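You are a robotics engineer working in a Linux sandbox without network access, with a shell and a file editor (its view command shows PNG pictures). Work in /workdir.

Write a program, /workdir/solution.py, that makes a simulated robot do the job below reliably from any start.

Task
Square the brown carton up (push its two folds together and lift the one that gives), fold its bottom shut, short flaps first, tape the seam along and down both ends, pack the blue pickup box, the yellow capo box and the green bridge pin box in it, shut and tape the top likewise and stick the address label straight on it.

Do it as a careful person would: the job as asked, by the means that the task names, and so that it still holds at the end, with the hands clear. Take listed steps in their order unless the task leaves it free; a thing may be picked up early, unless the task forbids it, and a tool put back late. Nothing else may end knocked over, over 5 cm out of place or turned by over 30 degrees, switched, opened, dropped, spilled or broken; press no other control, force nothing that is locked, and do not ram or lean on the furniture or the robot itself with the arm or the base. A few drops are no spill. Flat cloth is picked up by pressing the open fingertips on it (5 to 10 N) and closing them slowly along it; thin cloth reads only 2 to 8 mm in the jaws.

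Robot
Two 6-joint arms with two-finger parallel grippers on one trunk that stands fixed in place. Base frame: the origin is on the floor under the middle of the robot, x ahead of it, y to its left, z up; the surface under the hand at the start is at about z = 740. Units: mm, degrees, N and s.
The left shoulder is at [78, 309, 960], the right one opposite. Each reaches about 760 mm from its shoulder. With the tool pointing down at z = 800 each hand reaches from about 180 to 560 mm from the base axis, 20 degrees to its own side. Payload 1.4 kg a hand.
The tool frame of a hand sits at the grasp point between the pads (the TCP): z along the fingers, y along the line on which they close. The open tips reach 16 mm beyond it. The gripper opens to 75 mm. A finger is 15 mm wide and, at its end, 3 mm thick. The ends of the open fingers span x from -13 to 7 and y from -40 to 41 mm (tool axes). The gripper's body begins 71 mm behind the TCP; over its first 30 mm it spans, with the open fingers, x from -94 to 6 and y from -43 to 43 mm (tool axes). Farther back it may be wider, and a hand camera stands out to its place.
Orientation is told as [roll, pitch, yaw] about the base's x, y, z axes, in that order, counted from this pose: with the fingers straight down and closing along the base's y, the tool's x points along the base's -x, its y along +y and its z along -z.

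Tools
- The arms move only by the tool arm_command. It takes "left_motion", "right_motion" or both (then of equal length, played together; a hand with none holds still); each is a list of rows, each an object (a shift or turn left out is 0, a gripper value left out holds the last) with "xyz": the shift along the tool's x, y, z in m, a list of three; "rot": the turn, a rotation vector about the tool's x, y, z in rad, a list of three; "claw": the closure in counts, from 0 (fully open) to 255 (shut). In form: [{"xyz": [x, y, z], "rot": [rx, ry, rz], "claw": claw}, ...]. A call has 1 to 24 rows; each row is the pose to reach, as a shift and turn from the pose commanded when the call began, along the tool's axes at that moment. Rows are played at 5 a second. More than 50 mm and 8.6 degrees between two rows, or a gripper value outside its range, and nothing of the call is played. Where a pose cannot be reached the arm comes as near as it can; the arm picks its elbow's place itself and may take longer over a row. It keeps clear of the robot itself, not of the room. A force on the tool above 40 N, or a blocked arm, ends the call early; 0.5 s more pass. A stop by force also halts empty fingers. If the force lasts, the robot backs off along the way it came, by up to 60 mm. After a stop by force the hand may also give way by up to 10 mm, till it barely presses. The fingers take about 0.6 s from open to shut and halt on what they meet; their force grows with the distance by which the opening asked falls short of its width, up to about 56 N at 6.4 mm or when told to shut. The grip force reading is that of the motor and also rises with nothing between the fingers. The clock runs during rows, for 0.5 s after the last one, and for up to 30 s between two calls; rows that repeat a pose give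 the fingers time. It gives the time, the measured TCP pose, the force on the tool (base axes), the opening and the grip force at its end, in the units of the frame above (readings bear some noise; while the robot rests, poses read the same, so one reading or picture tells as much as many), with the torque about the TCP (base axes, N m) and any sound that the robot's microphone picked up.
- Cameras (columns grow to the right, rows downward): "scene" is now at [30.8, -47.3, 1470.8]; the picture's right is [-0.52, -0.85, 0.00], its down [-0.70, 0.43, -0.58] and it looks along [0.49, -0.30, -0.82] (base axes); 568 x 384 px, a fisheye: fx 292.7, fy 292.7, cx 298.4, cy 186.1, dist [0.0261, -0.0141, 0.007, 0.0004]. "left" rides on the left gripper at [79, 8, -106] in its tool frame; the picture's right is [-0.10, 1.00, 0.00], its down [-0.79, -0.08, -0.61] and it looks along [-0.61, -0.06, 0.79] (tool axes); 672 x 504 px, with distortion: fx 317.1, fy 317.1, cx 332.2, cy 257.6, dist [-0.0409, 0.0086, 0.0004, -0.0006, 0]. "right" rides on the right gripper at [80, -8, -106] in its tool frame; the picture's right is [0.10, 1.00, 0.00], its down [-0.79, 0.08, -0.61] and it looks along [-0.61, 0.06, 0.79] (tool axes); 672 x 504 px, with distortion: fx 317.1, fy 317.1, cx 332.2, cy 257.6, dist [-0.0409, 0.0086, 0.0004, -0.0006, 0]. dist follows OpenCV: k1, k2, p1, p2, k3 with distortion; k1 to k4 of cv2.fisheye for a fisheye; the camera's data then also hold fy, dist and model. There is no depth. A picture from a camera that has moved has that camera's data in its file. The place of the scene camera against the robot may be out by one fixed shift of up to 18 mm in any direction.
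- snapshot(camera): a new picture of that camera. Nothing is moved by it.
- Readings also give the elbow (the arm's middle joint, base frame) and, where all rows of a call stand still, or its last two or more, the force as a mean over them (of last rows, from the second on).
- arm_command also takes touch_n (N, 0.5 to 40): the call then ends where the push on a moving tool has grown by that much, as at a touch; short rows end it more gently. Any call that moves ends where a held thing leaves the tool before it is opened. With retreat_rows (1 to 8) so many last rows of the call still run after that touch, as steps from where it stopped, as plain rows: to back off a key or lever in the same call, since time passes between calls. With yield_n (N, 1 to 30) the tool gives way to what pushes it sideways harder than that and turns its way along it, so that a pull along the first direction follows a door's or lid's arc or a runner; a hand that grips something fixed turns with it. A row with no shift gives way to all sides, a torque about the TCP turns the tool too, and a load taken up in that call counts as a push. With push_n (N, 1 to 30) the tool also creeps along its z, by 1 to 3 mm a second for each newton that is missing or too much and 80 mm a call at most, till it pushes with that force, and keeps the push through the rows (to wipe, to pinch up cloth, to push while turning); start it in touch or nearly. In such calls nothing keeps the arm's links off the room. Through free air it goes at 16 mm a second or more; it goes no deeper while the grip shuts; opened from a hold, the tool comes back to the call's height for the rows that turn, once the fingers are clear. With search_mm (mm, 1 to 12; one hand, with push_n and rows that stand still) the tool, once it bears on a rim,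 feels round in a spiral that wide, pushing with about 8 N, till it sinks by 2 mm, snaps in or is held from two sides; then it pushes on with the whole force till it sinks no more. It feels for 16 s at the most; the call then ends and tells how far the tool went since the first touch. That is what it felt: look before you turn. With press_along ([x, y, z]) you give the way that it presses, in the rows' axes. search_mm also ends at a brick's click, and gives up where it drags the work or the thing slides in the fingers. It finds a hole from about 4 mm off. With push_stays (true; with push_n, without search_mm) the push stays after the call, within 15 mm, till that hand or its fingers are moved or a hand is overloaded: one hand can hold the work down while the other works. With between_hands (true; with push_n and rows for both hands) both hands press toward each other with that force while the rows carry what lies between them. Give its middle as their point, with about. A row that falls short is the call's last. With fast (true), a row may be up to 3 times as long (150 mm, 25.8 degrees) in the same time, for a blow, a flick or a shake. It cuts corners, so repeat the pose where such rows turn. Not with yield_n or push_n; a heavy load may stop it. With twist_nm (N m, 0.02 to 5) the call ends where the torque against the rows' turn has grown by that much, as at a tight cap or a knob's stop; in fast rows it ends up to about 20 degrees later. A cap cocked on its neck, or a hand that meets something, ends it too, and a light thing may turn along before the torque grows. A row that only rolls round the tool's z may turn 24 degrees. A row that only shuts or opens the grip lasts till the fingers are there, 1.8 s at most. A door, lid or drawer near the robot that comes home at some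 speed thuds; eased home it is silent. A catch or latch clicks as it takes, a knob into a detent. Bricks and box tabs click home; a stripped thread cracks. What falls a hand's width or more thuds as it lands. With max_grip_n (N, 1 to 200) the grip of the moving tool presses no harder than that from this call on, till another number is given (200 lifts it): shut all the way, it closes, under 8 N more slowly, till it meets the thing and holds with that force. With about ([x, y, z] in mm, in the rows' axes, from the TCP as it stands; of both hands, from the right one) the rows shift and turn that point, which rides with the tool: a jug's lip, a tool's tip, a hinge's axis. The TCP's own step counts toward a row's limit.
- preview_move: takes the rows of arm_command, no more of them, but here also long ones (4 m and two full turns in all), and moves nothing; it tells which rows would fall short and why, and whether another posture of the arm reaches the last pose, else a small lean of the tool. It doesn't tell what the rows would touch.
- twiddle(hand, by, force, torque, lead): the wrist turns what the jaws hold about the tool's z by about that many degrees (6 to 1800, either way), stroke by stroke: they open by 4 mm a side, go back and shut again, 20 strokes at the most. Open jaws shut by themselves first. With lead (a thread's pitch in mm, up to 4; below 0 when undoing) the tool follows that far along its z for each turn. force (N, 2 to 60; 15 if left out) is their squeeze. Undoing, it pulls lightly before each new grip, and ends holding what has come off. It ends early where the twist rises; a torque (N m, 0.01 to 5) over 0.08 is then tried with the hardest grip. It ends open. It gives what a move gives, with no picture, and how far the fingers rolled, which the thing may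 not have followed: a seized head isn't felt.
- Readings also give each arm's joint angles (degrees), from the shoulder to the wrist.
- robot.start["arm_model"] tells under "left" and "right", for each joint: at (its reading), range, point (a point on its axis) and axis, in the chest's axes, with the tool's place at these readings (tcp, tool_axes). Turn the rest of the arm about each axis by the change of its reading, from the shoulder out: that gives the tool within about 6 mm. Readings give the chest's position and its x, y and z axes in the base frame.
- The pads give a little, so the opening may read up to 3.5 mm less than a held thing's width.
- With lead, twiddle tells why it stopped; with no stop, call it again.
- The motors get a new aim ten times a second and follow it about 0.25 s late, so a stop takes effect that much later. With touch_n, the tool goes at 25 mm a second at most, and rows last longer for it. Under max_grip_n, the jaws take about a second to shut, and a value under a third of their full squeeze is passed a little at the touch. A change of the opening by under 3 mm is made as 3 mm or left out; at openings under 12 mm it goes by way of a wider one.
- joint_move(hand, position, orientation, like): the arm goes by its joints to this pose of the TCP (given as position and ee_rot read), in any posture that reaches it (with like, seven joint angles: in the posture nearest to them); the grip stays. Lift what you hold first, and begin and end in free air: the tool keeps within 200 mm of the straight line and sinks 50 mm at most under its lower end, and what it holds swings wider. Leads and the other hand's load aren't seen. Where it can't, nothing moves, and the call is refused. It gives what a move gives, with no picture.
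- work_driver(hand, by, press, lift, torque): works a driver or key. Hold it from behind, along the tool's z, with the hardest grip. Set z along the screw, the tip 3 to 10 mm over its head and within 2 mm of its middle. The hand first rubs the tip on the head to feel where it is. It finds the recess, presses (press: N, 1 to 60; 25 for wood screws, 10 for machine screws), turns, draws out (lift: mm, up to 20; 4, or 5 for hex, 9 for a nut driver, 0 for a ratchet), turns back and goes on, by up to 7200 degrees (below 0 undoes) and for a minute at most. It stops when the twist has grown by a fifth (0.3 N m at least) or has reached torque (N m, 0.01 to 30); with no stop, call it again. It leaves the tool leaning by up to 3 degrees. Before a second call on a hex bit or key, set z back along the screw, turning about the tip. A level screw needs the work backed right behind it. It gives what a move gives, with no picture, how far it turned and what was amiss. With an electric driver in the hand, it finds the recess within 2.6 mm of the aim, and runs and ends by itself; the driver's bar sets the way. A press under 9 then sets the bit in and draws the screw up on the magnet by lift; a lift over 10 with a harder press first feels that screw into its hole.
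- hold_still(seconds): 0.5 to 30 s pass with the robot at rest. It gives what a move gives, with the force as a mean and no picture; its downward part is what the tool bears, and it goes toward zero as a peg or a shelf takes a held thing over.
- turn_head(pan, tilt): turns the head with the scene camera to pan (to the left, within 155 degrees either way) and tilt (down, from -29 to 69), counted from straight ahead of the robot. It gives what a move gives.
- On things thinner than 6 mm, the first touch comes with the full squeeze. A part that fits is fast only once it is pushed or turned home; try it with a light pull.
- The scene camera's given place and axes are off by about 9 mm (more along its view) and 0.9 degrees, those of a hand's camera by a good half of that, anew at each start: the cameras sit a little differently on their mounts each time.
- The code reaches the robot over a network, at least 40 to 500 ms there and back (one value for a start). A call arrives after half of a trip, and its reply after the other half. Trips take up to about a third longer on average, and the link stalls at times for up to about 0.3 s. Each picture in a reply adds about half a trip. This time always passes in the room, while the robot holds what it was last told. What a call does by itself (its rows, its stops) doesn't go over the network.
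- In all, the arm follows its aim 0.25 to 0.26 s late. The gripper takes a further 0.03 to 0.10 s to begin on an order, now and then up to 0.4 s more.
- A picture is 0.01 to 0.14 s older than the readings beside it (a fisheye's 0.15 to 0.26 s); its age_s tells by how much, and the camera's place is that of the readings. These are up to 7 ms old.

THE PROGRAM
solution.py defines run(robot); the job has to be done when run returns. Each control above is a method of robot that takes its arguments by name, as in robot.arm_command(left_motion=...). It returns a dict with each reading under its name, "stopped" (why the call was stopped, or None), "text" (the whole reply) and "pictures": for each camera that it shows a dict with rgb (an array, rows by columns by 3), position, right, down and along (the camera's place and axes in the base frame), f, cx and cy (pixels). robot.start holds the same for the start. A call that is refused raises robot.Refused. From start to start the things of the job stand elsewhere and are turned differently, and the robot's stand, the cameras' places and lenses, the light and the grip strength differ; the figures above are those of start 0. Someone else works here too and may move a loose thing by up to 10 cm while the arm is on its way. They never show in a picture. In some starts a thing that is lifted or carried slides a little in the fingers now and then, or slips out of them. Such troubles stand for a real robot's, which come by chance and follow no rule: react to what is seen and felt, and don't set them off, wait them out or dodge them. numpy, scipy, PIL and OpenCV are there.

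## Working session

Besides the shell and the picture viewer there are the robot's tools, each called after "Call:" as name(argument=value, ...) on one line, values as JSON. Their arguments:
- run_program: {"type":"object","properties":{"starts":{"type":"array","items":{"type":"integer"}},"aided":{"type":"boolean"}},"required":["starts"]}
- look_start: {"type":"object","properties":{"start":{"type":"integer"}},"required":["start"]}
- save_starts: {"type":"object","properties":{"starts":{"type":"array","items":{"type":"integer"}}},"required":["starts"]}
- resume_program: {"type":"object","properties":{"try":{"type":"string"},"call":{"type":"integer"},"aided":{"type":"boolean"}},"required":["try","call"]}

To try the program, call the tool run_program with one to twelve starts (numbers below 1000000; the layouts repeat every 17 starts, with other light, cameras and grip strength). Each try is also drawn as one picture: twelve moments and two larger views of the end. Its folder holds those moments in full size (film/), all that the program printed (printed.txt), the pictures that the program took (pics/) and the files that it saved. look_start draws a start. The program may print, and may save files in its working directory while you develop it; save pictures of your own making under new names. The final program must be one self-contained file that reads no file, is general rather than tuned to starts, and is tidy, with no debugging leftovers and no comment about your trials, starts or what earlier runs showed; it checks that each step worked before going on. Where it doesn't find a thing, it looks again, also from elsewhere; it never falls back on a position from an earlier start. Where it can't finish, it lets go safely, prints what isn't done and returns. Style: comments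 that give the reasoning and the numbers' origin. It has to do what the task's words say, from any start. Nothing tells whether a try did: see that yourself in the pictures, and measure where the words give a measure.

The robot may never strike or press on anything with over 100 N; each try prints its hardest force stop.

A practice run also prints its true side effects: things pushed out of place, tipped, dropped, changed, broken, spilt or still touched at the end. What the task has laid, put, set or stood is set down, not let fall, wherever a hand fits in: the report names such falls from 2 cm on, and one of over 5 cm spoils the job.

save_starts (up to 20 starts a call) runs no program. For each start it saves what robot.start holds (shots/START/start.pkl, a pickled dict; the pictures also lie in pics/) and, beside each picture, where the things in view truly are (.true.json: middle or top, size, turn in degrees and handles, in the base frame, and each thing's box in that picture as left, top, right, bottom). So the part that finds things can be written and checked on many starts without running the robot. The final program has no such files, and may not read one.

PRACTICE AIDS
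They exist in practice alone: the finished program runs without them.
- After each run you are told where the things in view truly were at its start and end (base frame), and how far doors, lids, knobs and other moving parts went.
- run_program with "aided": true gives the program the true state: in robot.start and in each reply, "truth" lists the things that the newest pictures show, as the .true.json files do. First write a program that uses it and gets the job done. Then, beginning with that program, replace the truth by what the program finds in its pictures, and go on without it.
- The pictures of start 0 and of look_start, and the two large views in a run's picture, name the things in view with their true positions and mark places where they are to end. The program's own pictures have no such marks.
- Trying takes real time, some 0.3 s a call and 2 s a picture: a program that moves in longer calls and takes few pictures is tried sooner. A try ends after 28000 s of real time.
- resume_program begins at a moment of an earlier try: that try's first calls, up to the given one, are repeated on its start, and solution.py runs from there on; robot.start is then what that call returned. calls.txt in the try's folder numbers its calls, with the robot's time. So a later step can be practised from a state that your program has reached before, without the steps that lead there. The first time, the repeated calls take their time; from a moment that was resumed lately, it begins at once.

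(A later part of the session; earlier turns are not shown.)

```bash
cd /workdir; cat src/b_view.py src/c_plan.py
```

```text
# ----------------------------------------------------------------- cameras

def finger_points(width, side):
    """Corners of one finger in the tool frame: a wedge from its thin end to its root."""
    return np.array([[x, side * (width / 2 + y), z]
                     for z, xs, ys in ((TIP, (-8, 7), (0, 3)), (-62, (-80, 7), (0, 33)))
                     for x in xs for y in ys])


PALM = np.array(list(itertools.product((-94, 10), (-48, 48), (-95, -62))), float)
BALL = np.array([unit(v) for v in itertools.product((-1, 0, 1), repeat=3) if any(v)])

# Hue, its tolerance, and the saturations at which a colour sets in, is full, and fades again. They are
# measured in the plane of log(red / green) and log(blue / green); sheen bleaches, and shade deepens them.
PAINTS = {"card": (-55, 17, (0.12, 0.24, 1.1, 1.5)), "tape": (-57, 17, (0.5, 0.62, 3, 4)),
          "red": (-8, 22, (0.25, 0.45, 3, 4)), "yellow": (-80, 14, (0.4, 0.6, 3, 4)),
          "green": (-146, 28, (0.12, 0.25, 3, 4)), "blue": (124, 14, (0.1, 0.22, 3, 4)),
          "blue mat": (146, 11, (0.1, 0.22, 3, 4))}
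SHADES = {"white": ((-0.9, 0.25), (0, 1)), "dark": ((-0.8, -0.3), (1, 0))}     # by the log of the brightness


def sample(image, pixels):
    """The picture's values at any array of pixels; 0 outside of it."""
    flat = np.asarray(pixels, np.float32).reshape(-1, 2)
    padded = np.vstack([flat, np.zeros((-len(flat) % 256 + 256, 2), np.float32)]).reshape(-1, 256, 2)
    values = cv2.remap(image, padded, None, cv2.INTER_LINEAR).reshape(-1, *image.shape[2:])
    return values[:len(flat)].reshape(*np.shape(pixels)[:-1], *image.shape[2:])


def stacked(blocks):
    return [np.array([getattr(block, key) for block in blocks]) for key in ("p", "R", "half")]


def reach_into(eye, points, blocks):
    """How far beyond each point the ray from the eye first meets a block (mm; infinite if never)."""
    p, R, half = stacked(blocks)
    way = points.reshape(-1, 3) - eye
    far = np.linalg.norm(way, axis=1)
    step = 1 / ((way / far[:, None]) @ R + 1e-12)
    middle, wide = ((p - eye)[:, None] @ R) * step, half[:, None] * abs(step)
    enter, leave = (middle - wide).max(2), (middle + wide).min(2)
    return (np.where((enter < leave) & (enter > 0), enter, np.inf).min(0) - far).reshape(points.shape[:-1])


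class View:
    """A picture with the true place of its camera."""

    def __init__(self, picture, body, camera):
        self.rgb, self.name, self.body = picture["rgb"], camera, body
        self.K = np.array([[picture["f"], 0, picture["cx"]], [0, picture["fy"], picture["cy"]], [0, 0, 1]])
        self.dist, self.fisheye = np.array(picture["dist"], float), picture["model"] == "fisheye"
        u, _, v = np.linalg.svd(np.column_stack([picture["right"], picture["down"], picture["along"]]))
        self.given = Pose(picture["position"], u @ v)
        self.arm = {"left": body.left, "right": body.right}.get(camera)
        self.postures = [(arm, arm.q, arm.width) for arm in body.arms]
        self.paints = {}
        if self.arm:
            self.q = self.arm.q
            if self.arm.camera is None:
                tool = self.arm.chain(self.q)[2]
                self.arm.camera = (tool.R.T @ (self.given.p - tool.p), tool.R.T @ self.given.R)
        self.place()

    def place(self, play=np.zeros(6)):
        """Works out the camera's pose from the calibration; play is this picture's own error."""
        if self.arm:
            carrier, (p, R) = self.arm.pose_at(self.q + play), self.arm.camera
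        else:
            carrier, (p, R) = Pose(self.given.p + 3 * play[:3], self.given.R @ turn(play[3:] / 4)), self.body.head
        self.p, self.R = carrier.p + carrier.R @ p, carrier.R @ R

    def rays(self, pixels):
        """Unit directions of pixels, in the camera's axes."""
        undistort = cv2.fisheye.undistortPoints if self.fisheye else cv2.undistortPoints
        flat = undistort(np.array(pixels, float).reshape(-1, 1, 2), self.K, self.dist)[:, 0]
        rays = np.column_stack([flat, np.ones(len(flat))])
        return rays / np.linalg.norm(rays, axis=1, keepdims=True)

    def lens(self, v):
        """Pixels of points given in the camera's axes."""
        k = self.dist
        if self.fisheye:
            r = np.hypot(v[..., 0], v[..., 1]) + 1e-9
            a = np.arctan2(r, v[..., 2])
            s = a * (1 + k[0] * a ** 2 + k[1] * a ** 4 + k[2] * a ** 6 + k[3] * a ** 8) / r
            x, y = v[..., 0] * s, v[..., 1] * s
        else:
            depth = np.maximum(v[..., 2], 0.3 * np.linalg.norm(v, axis=-1))
            a, b = v[..., 0] / depth, v[..., 1] / depth
            r = a * a + b * b
            s = 1 + k[0] * r + k[1] * r ** 2 + k[4] * r ** 3
            x = a * s + 2 * k[2] * a * b + k[3] * (r + 2 * a * a)
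            y = b * s + k[2] * (r + 2 * b * b) + 2 * k[3] * a * b
        return np.stack([self.K[0, 0] * x + self.K[0, 2], self.K[1, 1] * y + self.K[1, 2]], -1)

    def pixels(self, points):
        return self.lens((points - self.p) @ self.R)

    def clear(self):
        """Mask of the pixels that the robot's arms leave free."""
        mask = np.full(self.rgb.shape[:2], 255, np.uint8)
        for arm, q, width in self.postures:
            tool, joints = arm.pose_at(q), arm.chain(q + arm.offset)[0] + arm.shift
            parts = [tool.p + part @ tool.R.T for part in (PALM, finger_points(width, 1), finger_points(width, -1))]
            if arm is not self.arm:
                limbs = [(*joints[k:k + 2], 42) for k in range(4)] + [
                    (tool.p + tool.R @ [-44, 0, -100], joints[4], 42), (tool.p + tool.R @ [84, 0, -116], joints[4], 26),
                    (joints[4], joints[4] - 75 * arm.side * arm.chain(q + arm.offset)[1][4], 40)]
                parts += [np.vstack([a + (b - a) * t + radius * BALL for t in ends]) for a, b, radius in limbs
                          for ends in ((0, 0.5), (0.5, 1))]
            for part in parts:
                v = (part - self.p) @ self.R
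                if (v[:, 2] > 0.3 * np.linalg.norm(v, axis=1)).any():
                    cv2.fillConvexPoly(mask, cv2.convexHull(self.lens(v).astype(np.int32)), 0)
        return cv2.erode(mask, np.ones((15, 15) if self.arm else (5, 5), np.uint8))

    def sees(self, points, blocks=()):
        """Which of the points are in the picture, and hidden neither by the robot nor by the blocks."""
        v = (points - self.p) @ self.R
        pixels = self.lens(v)
        free = (sample(self.clear, pixels) == 255) & (v[..., 2] > 0.45 * np.linalg.norm(v, axis=-1))
        return free & (reach_into(self.p, points, [DECK, *blocks]) > -1.5)

    def colours(self):
        """Hue (degrees), saturation and lightness of each pixel, against the room's grey."""
        logs = np.log(cv2.GaussianBlur(self.rgb.astype(np.float32), (0, 0), 0.8) + 4)
        tint = logs[..., ::2] - logs[..., 1:2]
        usable = (self.clear > 0) & (self.rgb[..., 1] > 40) & (self.rgb.max(2) < 250)
        some, levels, grey = tint[usable][::7], logs[..., 1][usable][::7], self.body.greys.get(self.name)
        if grey is None:
            grey = np.zeros(2)
            for within in (0.3, 0.15, 0.1):
                near = np.linalg.norm(some - grey, axis=1) < within
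                grey = np.median(some[near], 0)
            grey = self.body.greys[self.name] = np.r_[grey, np.median(levels[near])].astype(np.float32)
        red, blue = cv2.split(tint - grey[:2])
        return np.degrees(np.arctan2(blue, red)), np.hypot(red, blue), logs[..., 1] - grey[2]

    def paint(self, name):
        """How well, from 0 to 1, each pixel has this colour."""
        if name not in self.paints:
            hue, saturation, lightness = self.colours
            if name in PAINTS:
                middle, wide, strengths = PAINTS[name]
                fits = np.exp(-(wrap(hue - middle) / wide) ** 4) * np.interp(saturation, strengths, (0, 1, 1, 0))
            else:
                fits = np.interp(lightness, *SHADES[name]) * np.interp(saturation, (0.12, 0.25), (1, 0))
            self.paints[name] = fits.astype(np.float32)
        return self.paints[name]


# ------------------------------------------------------------- calibration
# The hands are up to 6 degrees and 2 cm from where they are read. Nearly all of that is fixed for
# a start: a zero error in each joint, a shift of each arm, and the seats of the cameras. These are
# the values that make the same spots of the room agree in pictures from many postures.

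def common_spots(views):
    """Spots seen in three or more pictures: each sighting's picture, spot and ray."""
    sift, found = cv2.SIFT_create(2500, contrastThreshold=0.015, enable_precise_upscale=True), []
    for view in views:
        keys, marks = sift.detectAndCompute(cv2.cvtColor(view.rgb, cv2.COLOR_RGB2GRAY), view.clear)
        pixels = np.round([key.pt for key in keys], 2)
        found.append((pixels, view.rays(pixels), np.sqrt(marks / marks.sum(1, keepdims=True))))
    parent = {}

    def root(a):
        while parent.setdefault(a, a) != a:
            a = parent[a]
        return a

    for i, j in itertools.combinations(range(len(views)), 2):
        (pix_a, ray_a, mark_a), (pix_b, ray_b, mark_b) = found[i], found[j]
        if not (views[i].arm or views[j].arm):
            continue
        alike = mark_a @ mark_b.T
        a, b = np.arange(len(alike)), alike.argmax(1)
        best, mutual = alike[a, b], alike.argmax(0)[b] == a
        alike[a, b] = 0
        normal = np.cross(ray_a @ views[i].R.T, views[j].p - views[i].p)
        miss = abs((normal * (ray_b[b] @ views[j].R.T)).sum(1)) / np.linalg.norm(normal, axis=1)
        # Lowe's ratio of 0.8, and rays that meet within what the uncalibrated arms allow.
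        keep = mutual & (1 - best < 0.64 * (1 - alike.max(1))) & (miss < 0.25)
        a, b = a[keep], b[keep]
        if len(a) < 15:
            continue
        agree = cv2.findEssentialMat(ray_a[a, :2] / ray_a[a, 2:], ray_b[b, :2] / ray_b[b, 2:], np.eye(3),
                                     cv2.RANSAC, 0.995, 1.2 / 317, maxIters=300)[1]
        if agree is not None and agree.sum() >= 15:
            for m, n in zip(a[agree[:, 0] > 0], b[agree[:, 0] > 0]):
                parent[root((i, *pix_a[m]))] = root((j, *pix_b[n]))
    groups = {}
    for sighting in parent:
        groups.setdefault(root(sighting), []).append(sighting)
    groups = [g for g in groups.values() if len({s[0] for s in g}) == len(g) >= 3]
    if len(groups) < 100:
        raise Trouble("the cameras see too little to calibrate the arms")
    picture = np.array([s[0] for g in groups for s in g])
    spot = np.array([k for k, g in enumerate(groups) for _ in g])
    rays = np.array([views[s[0]].rays(s[1:])[0] for g in groups for s in g])
    return picture, spot, rays


def calibrate(body, views):
    """Bundle adjustment of the arms' and cameras' errors. Returns the spots."""
    picture, spot, rays = common_spots(views)
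    n, m = len(views), spot.max() + 1
    seats = [arm.camera for arm in body.arms]
    # Expected sizes: joint zeros, arm shift, camera seat (mm, degrees); scene camera; play per picture.
    spread = np.r_[[.4, .4, .4, 3, 3, 3, 10, 10, 10, 3, 3, 3, .35, .35, .35] * 2,
                   [9, 9, 9, .6, .6, .6], [.1, .1, .1, .2, .2, .2] * n]

    def cameras(x):
        for arm, (p, R), e in zip(body.arms, seats, x[:30].reshape(2, 15)):
            arm.offset, arm.shift, arm.camera = e[:6], e[6:9], (p + e[9:12], R @ turn(e[12:]))
        body.head = (x[30:33], turn(x[33:36]))
        for view, play in zip(views, x[36:].reshape(n, 6)):
            view.place(play)
        return np.array([view.p for view in views]), np.array([view.R for view in views])

    def total(index, size, values):
        out = np.zeros((size,) + values.shape[1:])
        np.add.at(out, index, values)
        return out

    x = np.zeros(len(spread))
    P, R = cameras(x)
    across = np.stack([np.cross(rays, Y), np.cross(rays, np.cross(rays, Y))], 1)
    across *= 317 / np.linalg.norm(across, axis=2, keepdims=True)       # a miss then counts in pixels
    way = np.einsum("nij,nj->ni", R[picture], rays)
    guess = P[picture] + way * np.clip((TABLE + 40 - P[picture, 2]) / np.minimum(way[:, 2], -.1), 100, 900)[:, None]
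    off_ray = 1.01 * np.eye(3) - way[:, :, None] * way[:, None]
    spots = np.linalg.solve(total(spot, m, off_ray), total(spot, m, off_ray @ guess[..., None]))[..., 0]
    for scale in (30, 20, 10, 5, 3, 2, 1, 1, .7, .7, .7, .7):           # ever less is forgiven
        chain = np.zeros((n, 6, len(x)))
        for k in range(42):     # the pictures' own errors don't interact, so six trials serve them all
            step = np.zeros(len(x))
            step[k if k < 36 else slice(k, None, 6)] = 1e-2
            P2, R2 = cameras(x + step)
            rate = np.hstack([P2 - P, np.radians(turn_of(R2 @ R.transpose(0, 2, 1)))]) / 1e-2
            chain[np.arange(n), :, k if k < 36 else k + 6 * np.arange(n)] = rate
        chain = chain.reshape(6 * n, -1)
        v = spots[spot] - P[picture]
        far = np.linalg.norm(v, axis=1)[:, None, None]
        world = across @ R[picture].transpose(0, 2, 1)
        miss = world @ v[..., None] / far
        by_spot = (world - miss * v[:, None] / far) / far
        by_camera = np.concatenate([-by_spot, by_spot @ cross_matrix(v)], 2)
        weight = 2 / (scale ** 2 + (miss ** 2).sum(1, keepdims=True))
        spot_t, camera_t = (weight * by_spot).transpose(0, 2, 1), (weight * by_camera).transpose(0, 2, 1)
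        inverse = np.linalg.inv(total(spot, m, spot_t @ by_spot) + 1e-5 * np.eye(3))
        pull = total(spot, m, spot_t @ miss)
        link = np.zeros((n, 6, m, 3))
        link[picture, :, spot] = camera_t @ by_spot
        linked = np.einsum("cpi,pij->cpj", link.reshape(6 * n, m, 3), inverse).reshape(6 * n, -1)
        link = link.reshape(6 * n, -1)
        normal = -linked @ link.T           # the spots are eliminated (Schur complement)
        for i, block in enumerate(total(picture, n, camera_t @ by_camera)):
            normal[6 * i:6 * i + 6, 6 * i:6 * i + 6] += block
        slope = total(picture, n, camera_t @ miss).ravel() - linked @ pull.ravel()
        step = -np.linalg.solve(chain.T @ normal @ chain + np.diag(spread ** -2), chain.T @ slope + x / spread ** 2)
        x = x + step
        spots = spots - (inverse @ (pull + (link.T @ chain @ step).reshape(m, 3, 1)))[..., 0]
        P, R = cameras(x)
    DEV.note('calib', x[:36].round(2).tolist(), 'play', x[36:].reshape(n, 6).std(0).round(2), m, np.median(np.linalg.norm(miss, axis=1)))  #dev
    return spots


def aimed(eye, target, roll, arm):
    """The pose at which a hand camera at the eye has the target just clear of the fingertips."""
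    R = axes(np.subtract(target, eye), -Z) @ rot_z(roll) @ rot_y(20)
    return Pose(eye - R @ [80, -8 * arm.side, -106], R)


# Eye, target and roll of the pictures for the calibration: all at least 20 cm above the table, toward
# the printed things on it, with the wrists turned every way.
SURVEY = {
    "left": [((230, 330, 1090), (560, 200, 740), 45), ((200, 200, 1000), (600, 60, 760), -10),
             ((250, 250, 1130), (560, 0, 760), -60), ((300, 200, 1060), (520, -150, 760), -20),
             ((300, 100, 1080), (440, 100, 740), -35), ((230, 30, 1080), (560, 20, 740), 25),
             ((260, 100, 1110), (540, -120, 760), 40), ((200, 30, 1020), (620, -120, 780), 75),
             ((220, 120, 980), (640, -100, 800), 10)],
    "right": [((230, -480, 1080), (560, -400, 740), -45), ((200, -330, 1000), (600, -220, 780), 10),
              ((240, -380, 1100), (560, -180, 760), 55), ((300, -280, 1060), (520, 60, 760), 20),
              ((290, -100, 1080), (460, 60, 740), 35), ((220, -80, 1060), (560, -140, 760), -25),
              ((260, -180, 1110), (540, 20, 760), -40), ((200, -100, 1020), (620, -60, 780), -75),
              ((220, -200, 980), (640, -80, 800), -10)]}


# ------------------------------------------------------ keeping clear of things

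class Block:
    """A box-shaped piece of the room."""

    def __init__(self, centre, R, size):
        self.p, self.R, self.half = np.array(centre, float), R, np.array(size, float) / 2

    def at(self, x=0.0, y=0.0, z=0.0):
        return self.p + self.R @ [x, y, z]

    def skin(self):
        """Its corners, and the middles of its edges and faces."""
        return self.p + (np.sign(BALL) * self.half) @ self.R.T


ROOM = [Block([600, 0, TABLE - 200], np.eye(3), [2000, 3000, 400]),     # the table's plane
        Block([20, 0, 790], np.eye(3), [254, 760, 204]),                # the deck that bears the arms
        Block([0, 0, 1000], np.eye(3), [90, 150, 1000])]                # the head's mast
DECK = ROOM[1]


def hand_shape(width):
    """Balls (x, y, z, radius) in the tool frame that stand for the fingers, palm, motor and camera."""
    balls = []
    for side in (1, -1):
        end, root = finger_points(width, side).reshape(2, 4, 3)
        for t in (0, 0.15, 0.33, 0.55, 0.78, 1):
            corners = end + t * (root - end)
            balls += [[*p, 0] for p in corners]
            if t > 0.3:
                balls += [[*(corners[0] + corners[2]) / 2, 0], [*(corners[1] + corners[3]) / 2, 0]]
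    balls += [[x, y, -82, 14] for x in (-82, -44, -6) for y in (-33, 0, 33)]
    balls += [[-44, 0, z, 34] for z in (-115, -140)] + [[5, 0, -140, 10], [30, 0, -132, 10], [55, 0, -124, 10], [84, 0, -116, 20]]
    return np.array(balls, float)


class Shape:
    """An arm with its hand at one opening and what it carries (balls in the tool frame)."""

    def __init__(self, arm, width, load=None):
        self.arm, self.balls = arm, hand_shape(width)
        # The fingertips may touch; farther back, more room is wanted, up to 12 mm.
        self.want = np.clip(0.2 * (TIP - self.balls[:, 2]) - 3, -3, 12)
        if load is not None:
            self.balls, self.want = np.vstack([self.balls, load]), np.r_[self.want, np.zeros(len(load))]

    def spheres(self, pose, as_told=False):
        """Middles, radii and wanted room of the balls of the hand, its load, the wrist and the forearm.

        as_told gives them as the robot itself reckons them: at the commanded pose, and uncalibrated.
        """
        q = self.arm.joints_for(pose)
        if as_told:
            joints, along, pose = self.arm.chain(q + self.arm.wind_up(pose, q))
        else:
            joints, along, _ = self.arm.chain(q + self.arm.offset)
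            joints = joints + self.arm.shift
        elbow, wrist, swivel = joints[2:5]
        back = -self.arm.side * along[4]        # the side on which the swivel's motor stands out
        reach = unit(wrist - elbow)
        tube = turn(np.degrees(np.arctan2(FOREARM[2], FOREARM[0])) * along[3]) @ reach
        limb = [[*swivel, 36], [*swivel + 45 * back, 36], [*swivel + 72 * back, 38], [*wrist, 40],
                [*(wrist + swivel) / 2 + 25 * back, 36], [*elbow, 44]]
        limb += [[*wrist - mm * tube, 35] for mm in (45, 90, 135, 180, 225)]
        limb = np.array(limb)
        return (np.vstack([pose.p + self.balls[:, :3] @ pose.R.T, limb[:, :3]]), np.r_[self.balls[:, 3], limb[:, 3]],
                np.r_[self.want, [5] * len(limb)])


class Obstacles:
    """Blocks to keep clear of, and the other arm: its shape, followed by one or more poses."""

    def __init__(self, blocks, other=None):
        self.p, self.R, self.half = stacked(ROOM + list(blocks))
        self.other = other and {told: [np.concatenate(part) for part in zip(*(other[0].spheres(pose, told) for pose in other[1:]))]
                                for told in (False, True)}

    def gaps(self, points, which=slice(None)):
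        """How far each point is from each block (the table comes first); below 0 within."""
        out = abs((points - self.p[which, None]) @ self.R[which]) - self.half[which, None]
        return np.linalg.norm(np.maximum(out, 0), axis=2) + np.minimum(out.max(2), 0)

    def spare(self, shape, pose):
        """Millimetres of room beyond what is wanted, where it is least."""
        points, radii, want = shape.spheres(pose)
        gap = self.gaps(points).min(0)
        # The robot itself keeps its commanded poses off its deck...
        told = shape.spheres(pose, True)[0]
        gap = np.minimum(gap, self.gaps(told, slice(1, 2))[0] + want - 10)
        if self.other:
            middles, sizes, _ = self.other[False]
            gap = np.minimum(gap, (cdist(points, middles) - sizes).min(1) - 6)
            # ...and the commanded wrists and forearms (the big balls) about 4 cm from the other arm.
            middles, sizes, _ = self.other[True]
            between = cdist(told, middles) - sizes - 40 + want[:, None]
            gap = np.minimum(gap, np.where(np.maximum(radii[:, None], sizes) > 34, between, np.inf).min(1))
        return (gap - radii - want).min()


def room_between(some, others):
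    """The least distance between two sets of blocks, as far as their skin points tell."""
    return min(Obstacles(a).gaps(np.vstack([block.skin() for block in b]), slice(len(ROOM), None)).min()
               for a, b in ((some, others), (others, some)))


def ease(shape, stations, at_least=-np.inf):
    """How well an arm does at (pose, obstacles) stations: below 0 it can't, and 1 is ample."""
    worst = 1.0
    for pose, obstacles in stations:
        worst = min(worst, shape.arm.room(pose) / 12)
        if worst > at_least:
            # Since the fingertips touch, 3 mm to spare is the most that a working pose can have.
            worst = min(worst, obstacles.spare(shape, pose) / 6 + 0.6)
        if worst <= at_least:
            break
    return worst


def best_of(options, what, least=-0.5):
    """Of (cost, shape, stations, answer) options, the answer whose ease less its cost is greatest."""
    score, best, its_ease = -np.inf, None, -np.inf
    for cost, shape, stations, answer in sorted(options, key=lambda option: option[0]):
        if 1 - cost <= score:
            break
        found = ease(shape, stations, score + cost)
        if found - cost > score:
            score, best, its_ease = found - cost, answer, found
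            DEV.best = shape, stations, answer  #dev
    DEV.chose(what, its_ease, score)  #dev
    if its_ease < least:
        raise Unreachable(f"no way to {what}")
    return best


def route(shape, obstacles, first, last):
    """Rows for a free way between two poses: the shortest clear one over up to two stops."""
    arm, chance = shape.arm, np.random.default_rng(0)
    a, b = arm.joints_for(first), arm.joints_for(last)
    ends = [min(obstacles.spare(shape, pose), 14) - 1 for pose in (first, last)]

    def stop(end, t, wide):
        """A posture near one end, or on the way, and higher up."""
        pose = arm.pose_at(a + t * (b - a)) if end is None else end
        lift = chance.uniform(0, 1.5) * Z - chance.uniform(0, 1) * pose.R[:, 2] + chance.normal(0, 0.3, 3)
        q = arm.joints_for(pose.shifted(wide * lift))
        if (q > JOINT_HIGH + 25).all():
            q = arm.joints_for(pose) + chance.normal(0, 12, 6) - [0, 15, 0, 15, 0, 0]
        return np.clip(q + chance.normal(0, wide / 25, 6), JOINT_LOW + 8, JOINT_HIGH - 8)

    ways = [[a, b]]
    for wide in np.repeat([50, 90, 140, 200], 25):
        ways += [[a, stop(None, chance.uniform(0.2, 0.8), wide), b], [a, stop(first, 0, wide), stop(last, 1, wide), b]]
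    ways.sort(key=lambda way: np.linalg.norm(np.diff(way, axis=0) * [2, 2, 2, 1, 1, 0.5], axis=1).sum())
    best = (-np.inf, None)
    for way in ways:
        poses = [first] + [Pose(at.p, at.R, last.force, last.moment) for at in map(arm.pose_at, way[1:-1])] + [last]
        rows, worst = [row for p, q in zip(poses, poses[1:]) for row in arm.swing(p, q)], 0.0
        for row in rows[len(rows) // 2:] + rows[:len(rows) // 2]:
            # Near its ends a way can't have more room than they have.
            want = min(14, *(end + (0.15 - min(end, 0) / 60) * np.linalg.norm(row.p - pose.p)
                             for end, pose in zip(ends, (first, last))))
            worst = min(worst, obstacles.spare(shape, row) - want)
            if worst <= best[0]:
                break
        if worst > best[0]:
            best = (worst, rows)
        if worst == 0:
            break
    DEV.note('route', arm.name, round(best[0], 1), len(best[1]), np.round(ends), [round(obstacles.spare(shape, r)) for r in best[1]] if min(ends) < -6 else '')  #dev
    if best[0] < -22:
        raise Trouble(f"no free way for the {arm.name} arm")
    return best[1]
```

```bash
cd /workdir; cat src/c_sight.py src/d_carton.py src/d_gun.py
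```

```text
# ------------------------------------------------------- fitting models to pictures

class Disc(Block):
    """A round face; what it hides is taken to be a square within it."""
    ROUND = 1.5     # its radius over half of that square's side

    def __init__(self, centre, R, radius):
        super().__init__(centre, R, [2 * radius / self.ROUND] * 2 + [0.2])


def contour(block, eye, step):
    """Points of a block's outline as seen from the eye (in its half sizes), and the line's direction there."""
    if isinstance(block, Disc):
        angles = np.linspace(0, 360, int(10 * block.half[0] / step) + 4)[1:]
        return (block.ROUND * np.column_stack([cosd(angles), sind(angles), 0 * angles]),
                np.column_stack([-sind(angles), cosd(angles), 0 * angles]))
    eye, points, ways = (eye - block.p) @ block.R, [np.zeros((0, 3))], [np.zeros((0, 3))]
    for i, j, k in ((0, 1, 2), (1, 2, 0), (2, 0, 1)):
        n = int(2 * block.half[i] / step)
        for a, b in itertools.product((-1, 1), repeat=2) if n else ():
            if (a * eye[j] > block.half[j]) != (b * eye[k] > block.half[k]):     # just one of its faces shows
                line = np.zeros((n, 3))
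                line[:, i], line[:, j], line[:, k] = (2 * np.arange(n) + 1) / n - 1, a, b
                points.append(line)
                ways.append(np.eye(3)[[i] * n])
    return np.vstack(points), np.vstack(ways)


class Outline:
    """The points on the edges of some blocks that a view shows; rim marks those against the background."""

    def __init__(self, view, blocks, others, step, only=None):
        chosen = range(len(blocks)) if only is None else [only]
        found = [contour(blocks[k], view.p, step) for k in chosen]
        self.view, self.block = view, np.repeat(chosen, [len(local) for local, _ in found])
        self.local, way = (np.vstack(part) for part in zip(*found))
        points = self.points(blocks)
        keep = view.sees(points, [*blocks, *others])
        self.block, self.local, way, points = self.block[keep], self.local[keep], way[keep], points[keep]
        p, R, _ = (part[self.block] for part in stacked(blocks))
        out = np.cross(np.einsum("nij,nj->ni", R, way), points - view.p)
        out *= (np.sign((out * (points - p)).sum(1)) / np.linalg.norm(out, axis=1))[:, None]
        self.rim = np.isinf(reach_into(view.p, points + 2.5 * out, blocks))
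        self.pixels = view.pixels(points)
        along = view.pixels(points + np.einsum("nij,nj->ni", R, way)) - self.pixels
        normal = along[:, ::-1] * [1, -1] / np.linalg.norm(along, axis=1, keepdims=True)
        self.normal = normal * np.sign((normal * (view.pixels(points + out) - self.pixels)).sum(1, keepdims=True))

    def points(self, blocks):
        p, R, half = (part[self.block] for part in stacked(blocks))
        return p + np.einsum("nij,nj->ni", R, half * self.local)

    def shifts(self, blocks):
        """By how many pixels the edges move outward if the blocks are placed so."""
        return ((self.view.pixels(self.points(blocks)) - self.pixels) * self.normal).sum(1)

    def edges(self, paints, reach, most=5):
        """The likeliest edges across each point: how far out they are (pixels), and their merit (0 to 1)."""
        across = np.arange(-reach - 4, reach + 5)
        line = self.pixels[:, None] + across[:, None] * self.normal[:, None]
        colour = sum(sample(self.view.rgb.astype(np.float32), line + k * self.normal[:, None, ::-1] * [1, -1])
                     for k in (-1.5, 0, 1.5)) / 3
        slope = np.linalg.norm(colour[:, 2:] - colour[:, :-2], axis=2) / 2
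        slope, before, after = slope[:, 3:-3], slope[:, 2:-4], slope[:, 4:-2]
        level = colour.mean(2)
        contrast = (slope / (10 + (level[:, 2:-6] + level[:, 6:-2]) / 2)) ** 2
        paint = np.choose(self.block[:, None] % len(paints), [sample(self.view.paint(name), line) for name in paints])
        inside, outside = np.maximum(paint[:, :-8], paint[:, 2:-6]), np.minimum(paint[:, 6:-2], paint[:, 8:])
        fits = np.where(self.rim[:, None], 0.2 * inside + 0.8 * np.maximum(inside - outside, 0), 0.5 * inside) + 0.05
        # Grain and the flutes' stripes make slopes of 2 % a pixel; a true edge has 5 % or more.
        merit = (slope >= before) * (slope > after) * fits * contrast / (contrast + 0.05 ** 2)
        merit *= sample(self.view.clear, line[:, 4:-4]) == 255
        where = across[4:-4] + (after - before) / (2 * np.maximum(2 * slope - before - after, 1e-6))
        best = np.argsort(-merit, axis=1)[:, :most]
        return np.take_along_axis(np.clip(where, -reach, reach), best, 1), np.take_along_axis(merit, best, 1)


STRAY = 0.04    # the merit of "no edge here": weaker edges count for little


def fit(model, x, spread, views, paints, others=(), step=9.0):
    """The parameters at which a model's blocks agree best with the edges in the views.

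    spread is how far they may be from x. Also returns the share of its rim that is then seen, from 0 to 1.
    """
    x, spread, n = np.array(x, float), np.array(spread, float), len(x)
    first, chance = x, np.random.default_rng(0)
    for share, starts in ((1, 24), (0.25, 6), (0.05, 1)):
        blocks = model(x)
        outlines = [o for o in (Outline(view, blocks, others, step) for view in views) if len(o.block) > 3]
        if not outlines:
            return x, 0.0
        trials = [model(x + 0.01 * change) for change in np.diag(spread)]
        rates, found = [], []
        for k, outline in enumerate(outlines):
            # Each picture may be out by a shift of its own: a hand's camera by 0.15 degrees and 0.7 mm.
            far = np.linalg.norm(outline.points(blocks) - outline.view.p, axis=1, keepdims=True)
            rate = np.zeros((len(outline.block), n + 2 * len(outlines)))
            rate[:, :n] = np.column_stack([outline.shifts(trial) for trial in trials]) / 0.01
            rate[:, n + 2 * k:n + 2 * k + 2] = outline.normal * (np.hypot(0.8, 220 / far) if outline.view.arm else 0.5)
            rates.append(rate)
            wide = np.percentile(np.linalg.norm(rate[:, :n], axis=1), 80)
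            found.append(outline.edges(paints, int(min(4 + 2 * share * wide, 60))))
        rate, (where, merit) = np.vstack(rates), (np.vstack(part) for part in zip(*found))
        prior = np.r_[(first - x) / spread, np.zeros(2 * len(outlines))]
        moves = np.zeros((starts, len(prior)))
        moves[1:, :n] = chance.normal(0, 0.9 * share, (starts - 1, n))
        loose = share * np.linalg.norm(rate[:, :n], axis=1)
        for part in (0.5, 0.35, 0.25, 0.17, 0.12, 0.08, 0.05, 0.03, 0.01, 0, 0):   # expectation maximisation, ever stricter
            blur = (part * loose) ** 2 + 0.8 ** 2
            miss = where - (moves @ rate.T)[..., None]
            belief = merit * np.exp(-miss ** 2 / (2 * blur[:, None]))
            total = STRAY + belief.sum(2)
            weight = 0.2 / (blur * total)       # neighbouring points err alike, so five count as one
            normal = (rate.T * (weight * belief.sum(2))[:, None]) @ rate + np.eye(len(prior))
            moves = np.linalg.solve(normal, ((weight * (belief * where).sum(2)) @ rate + prior)[..., None])[..., 0]
        best = np.argmax(0.2 * np.log(total).sum(1) - ((moves - prior) ** 2).sum(1) / 2)
        x = x + spread * moves[best, :n]
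    rim = np.concatenate([outline.rim for outline in outlines])
    DEV.fitted = outlines, moves[best, n:].reshape(-1, 2), total[best] > 0.2, np.sqrt(np.diag(np.linalg.inv(normal[best])))[:n] * spread  #dev
    return x, (total[best][rim] > 0.2).sum() / (rim.sum() + 4)


def from_above(views, paint, height, low, high, others=(), step=5.0):
    """A map of a colour on a level plane, as the mean of the views; and the places of its cells."""
    cells = np.stack(np.meshgrid(*map(np.arange, low, high, (step, step)), [height], indexing="ij"), -1)[:, :, 0]
    seen = [view.sees(cells, others) for view in views]
    found = sum(sees * sample(view.paint(paint), view.pixels(cells)) for view, sees in zip(views, seen))
    return (found / np.maximum(sum(seen), 1)).astype(np.float32), cells


def candidates(views, paint, blocks, low, high, yaws, others=(), most=4, step=5.0):
    """Places (x, y, yaw) at which a colour fills the ground plan of some blocks, and ends round it."""
    reach = int(max(np.linalg.norm(block.p[:2]) + np.linalg.norm(block.half[:2]) for block in blocks) / step) + 6
    # Seen at a slant, a thing smears over any one plane; only its plan is covered both high up and low down.
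    (upper, cells), (lower, _) = (from_above(views, paint, blocks[0].p[2] + up * blocks[0].half[2], np.subtract(low, step * reach),
                                             np.add(high, step * reach), others, step) for up in (0.8, -0.8))
    plan = np.minimum(upper, lower)
    grid, scores = np.stack(np.mgrid[-reach:reach + 1, -reach:reach + 1, :1], -1)[:, :, 0] * step, []
    for yaw in yaws:
        inside = np.any([(abs((grid @ rot_z(yaw) - block.p * [1, 1, 0]) @ block.R) <= block.half).all(2) for block in blocks], 0)
        ring = cv2.dilate(inside.astype(np.uint8), np.ones((9, 9), np.uint8)) - inside
        scores.append(cv2.matchTemplate(plan, (inside / inside.sum() - ring / ring.sum()).astype(np.float32), cv2.TM_CCORR))
    scores, places = np.array(scores), []
    for _ in range(most):
        k, i, j = np.unravel_index(scores.argmax(), scores.shape)
        if scores[k, i, j] > 0.12:
            places.append([*cells[i + reach, j + reach, :2], yaws[k]])
        scores[max(k - 1, 0):k + 2, max(i - 4, 0):i + 5, max(j - 4, 0):j + 5] = -1
    return places


def best_fit(model, starts, spread, views, paints, others=(), step=9.0, ample=0.8):
    """The best of the fits from several starts, which are tried until one is ample."""
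    best = (None, 0.0)
    for start in starts:
        found = fit(model, start, spread, views, paints, others, step)
        if 0.25 < found[1] <= ample:        # partly on the thing; from there, the rest may be in reach
            found = max(found, fit(model, found[0], spread, views, paints, others, step), key=lambda found: found[1])
        best = max(best, found, key=lambda found: found[1])
        if best[1] > ample:
            break
    return best


# ------------------------------------------------------------------ the carton

CARD = 3.5
LONG, WIDE, TALL = 220.0, 150.0, 101.5      # inside; the folds hinge at the inner faces
FLAP = 74.7
FACE = (TALL + CARD) / 2    # from the middle to a shut end
LYING, UPRIGHT, ON_BACK, BOTTOM_UP = 0, 90, 180, 270     # its roll about its length; it comes lying on its front
LEG = 55.0                  # the tape runs so far down the ends; the leaflet shows about 50 mm


class Carton:
    """The carton in its own axes: x along its length to the right, y from its bottom to its top.

    Its origin is the middle of the front wall's inner face, and z points from there into it.
    square is the angle of the folds: 0 when flat, 90 when squared up.
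    """
    SIDES = ("front", "right", "back", "left")

    def __init__(self, p, R, square, flaps=None):
        self.p, self.R, self.square = np.array(p, float), R, square
        self.flaps = dict(flaps or {(side, end): 0.0 for side in self.SIDES for end in (-1, 1)})

    def at(self, x=0.0, y=0.0, z=0.0):
        return self.p + self.R @ [x, y, z]

    @property
    def middle(self):
        return self.at(x=WIDE / 2 * cosd(self.square), z=WIDE / 2 * sind(self.square))

    def moved(self, middle, R):
        return Carton(middle - R @ self.R.T @ (self.middle - self.p), R, self.square, self.flaps)

    def folded(self, square, fixed="front"):
        """The carton with its folds at another angle, and one long wall where it was."""
        shift = self.wall(fixed).p - Carton(self.p, self.R, square).wall(fixed).p
        return Carton(self.p + shift, self.R, square, self.flaps)

    def bent(self, flaps):
        return Carton(self.p, self.R, self.square, {**self.flaps, **flaps})

    @property
    def upper_end(self):
        return 1 if self.R[2, 1] > 0 else -1

    @property
    def way(self):
        """The direction of the seams, to the left."""
        return self.R[:, 0] * np.sign(self.R[1, 0])

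    @property
    def near_side(self):
        return "front" if self.R[0, 2] > 0 else "back"

    @property
    def far_side(self):
        return "back" if self.R[0, 2] > 0 else "front"

    def wall(self, side):
        """A wall as a block: x along it, y to the top, z inward."""
        c, s = WIDE * cosd(self.square), WIDE * sind(self.square)
        x, z, angle, length = {"front": (0, 0, 0, LONG), "back": (c, s, 180, LONG),
                               "right": (c / 2 + LONG / 2, s / 2, self.square, WIDE),
                               "left": (c / 2 - LONG / 2, s / 2, self.square + 180, WIDE)}[side]
        R = self.R @ rot_y(-angle)
        return Block(self.at(x=x, z=z) - CARD / 2 * R[:, 2], R, [length, TALL, CARD])

    def flap(self, side, end, angle=None):
        """A flap (end -1: at the bottom, 1: at the top) as a block in the axes of its wall."""
        wall = self.wall(side)
        R = wall.R @ rot_x(end * (self.flaps[side, end] if angle is None else angle))
        hinge = wall.at(y=end * (TALL / 2 - (0 if side in ("front", "back") else CARD)))    # short ones lie deeper
        return Block(hinge + end * FLAP / 2 * R[:, 1], R, [2 * wall.half[0] - 2 * CARD, FLAP, CARD])

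    def blocks(self, without=()):
        return [self.wall(side) for side in self.SIDES] + [self.flap(*key) for key in self.flaps if key not in without]

    @property
    def lowest(self):
        return min(block.p[2] - abs(block.R[2]) @ block.half for block in self.blocks())

    @property
    def roll(self):
        """LYING, BOTTOM_UP, ON_BACK or UPRIGHT."""
        return 90 * round(atan2d(self.R[2, 1], self.R[2, 2]) / 90) % 360

    def set_down(self, middle, R, above=0.0):
        """The carton standing on the table with these axes, its middle over the given point."""
        middle = np.array([middle[0], middle[1], 0.0])
        return self.moved(middle + (TABLE + above - self.moved(middle, R).lowest) * Z, R)

    def placed(self, x, y, yaw, roll=None):
        return self.set_down((x, y), rot_z(yaw) @ rot_x(self.roll if roll is None else roll))

    def way_to(self, goal, steps):
        """The carton as it turns and shifts evenly to the goal, always on the table."""
        poses = (Pose(self.middle, self.R).toward(Pose(goal.middle, goal.R), t) for t in np.linspace(0, 1, steps + 1))
        return [self.set_down(pose.p, pose.R) for pose in poses]


# ---------------------------------------------------------------- the tape gun
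# Its axes: the origin in the middle of the roller, x from the handle toward the head, y toward the
# blade, z along the roller to the open side, which is up where it lies.

ROLLER = 12.0
ROLL, ROLL_RADIUS = np.array([-102.5, 60.3, 0]), 52.5
HANDLE = np.array([-182.0, 32, -5])
SLANT = 10.0
GUN_WEIGHT, GUN_MIDDLE = 4.2, np.array([-120.0, 45, 0])
GUN_BALLS = np.array([[*ROLL[:2] + 28 * np.array([cosd(a), sind(a)]), 0, 28] for a in range(0, 360, 45)] +
                     [[-x, 32, 0, 15] for x in (160, 190, 250, 285)] + [[-45, 22, z, 14] for z in (-16, 14)] +
                     [[0, 0, z, 9] for z in (-18, 16)])


def gun_in_tool(slant):
    """The gun's pose in the frame of the tool that holds it, the camera toward its head."""
    R = (rot_z(180) @ rpy(0, slant, 0)).T
    return Pose(-R @ HANDLE, R)


def wielding(held, roller, R):
    """The tool's pose for a pose of the gun."""
    tool = R @ held.R.T
    return Pose(roller - tool @ held.p, tool)


def gun_axes(way, lean):
    """The gun upright on its way, the blade behind, the handle leaning ahead."""
    x, y = -sind(lean) * way - cosd(lean) * Z, -cosd(lean) * way + sind(lean) * Z
    return np.column_stack([x, y, np.cross(x, y)])


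def on_seam(carton, s):
    """The roller's middle, and the way that it presses, s mm along the tape from the middle of the seam."""
    way = carton.way
    flat, arc = LONG / 2 + CARD, np.pi / 2 * ROLLER
    bend = np.sign(s) * np.clip(90 * (abs(s) - flat) / arc, 0, 90)
    out = cosd(bend) * Z + sind(bend) * way
    return carton.middle + np.clip(s, -flat, flat) * way + (FACE - max(0, abs(s) - flat - arc)) * Z + ROLLER * out, -out


def gun_blocks(gun):
    """Blocks round the handle, the roll and the head of the lying gun."""
    return [Block(gun.p + gun.R @ [x, y, 1], gun.R @ rot_z(angle), size) for x, y, angle, size in (
        (-231, 32, 0, [126, 30, 40]), (-111, 65, 0, [88, 88, 58]), (-41, 15, -25, [115, 40, 58]))]
```

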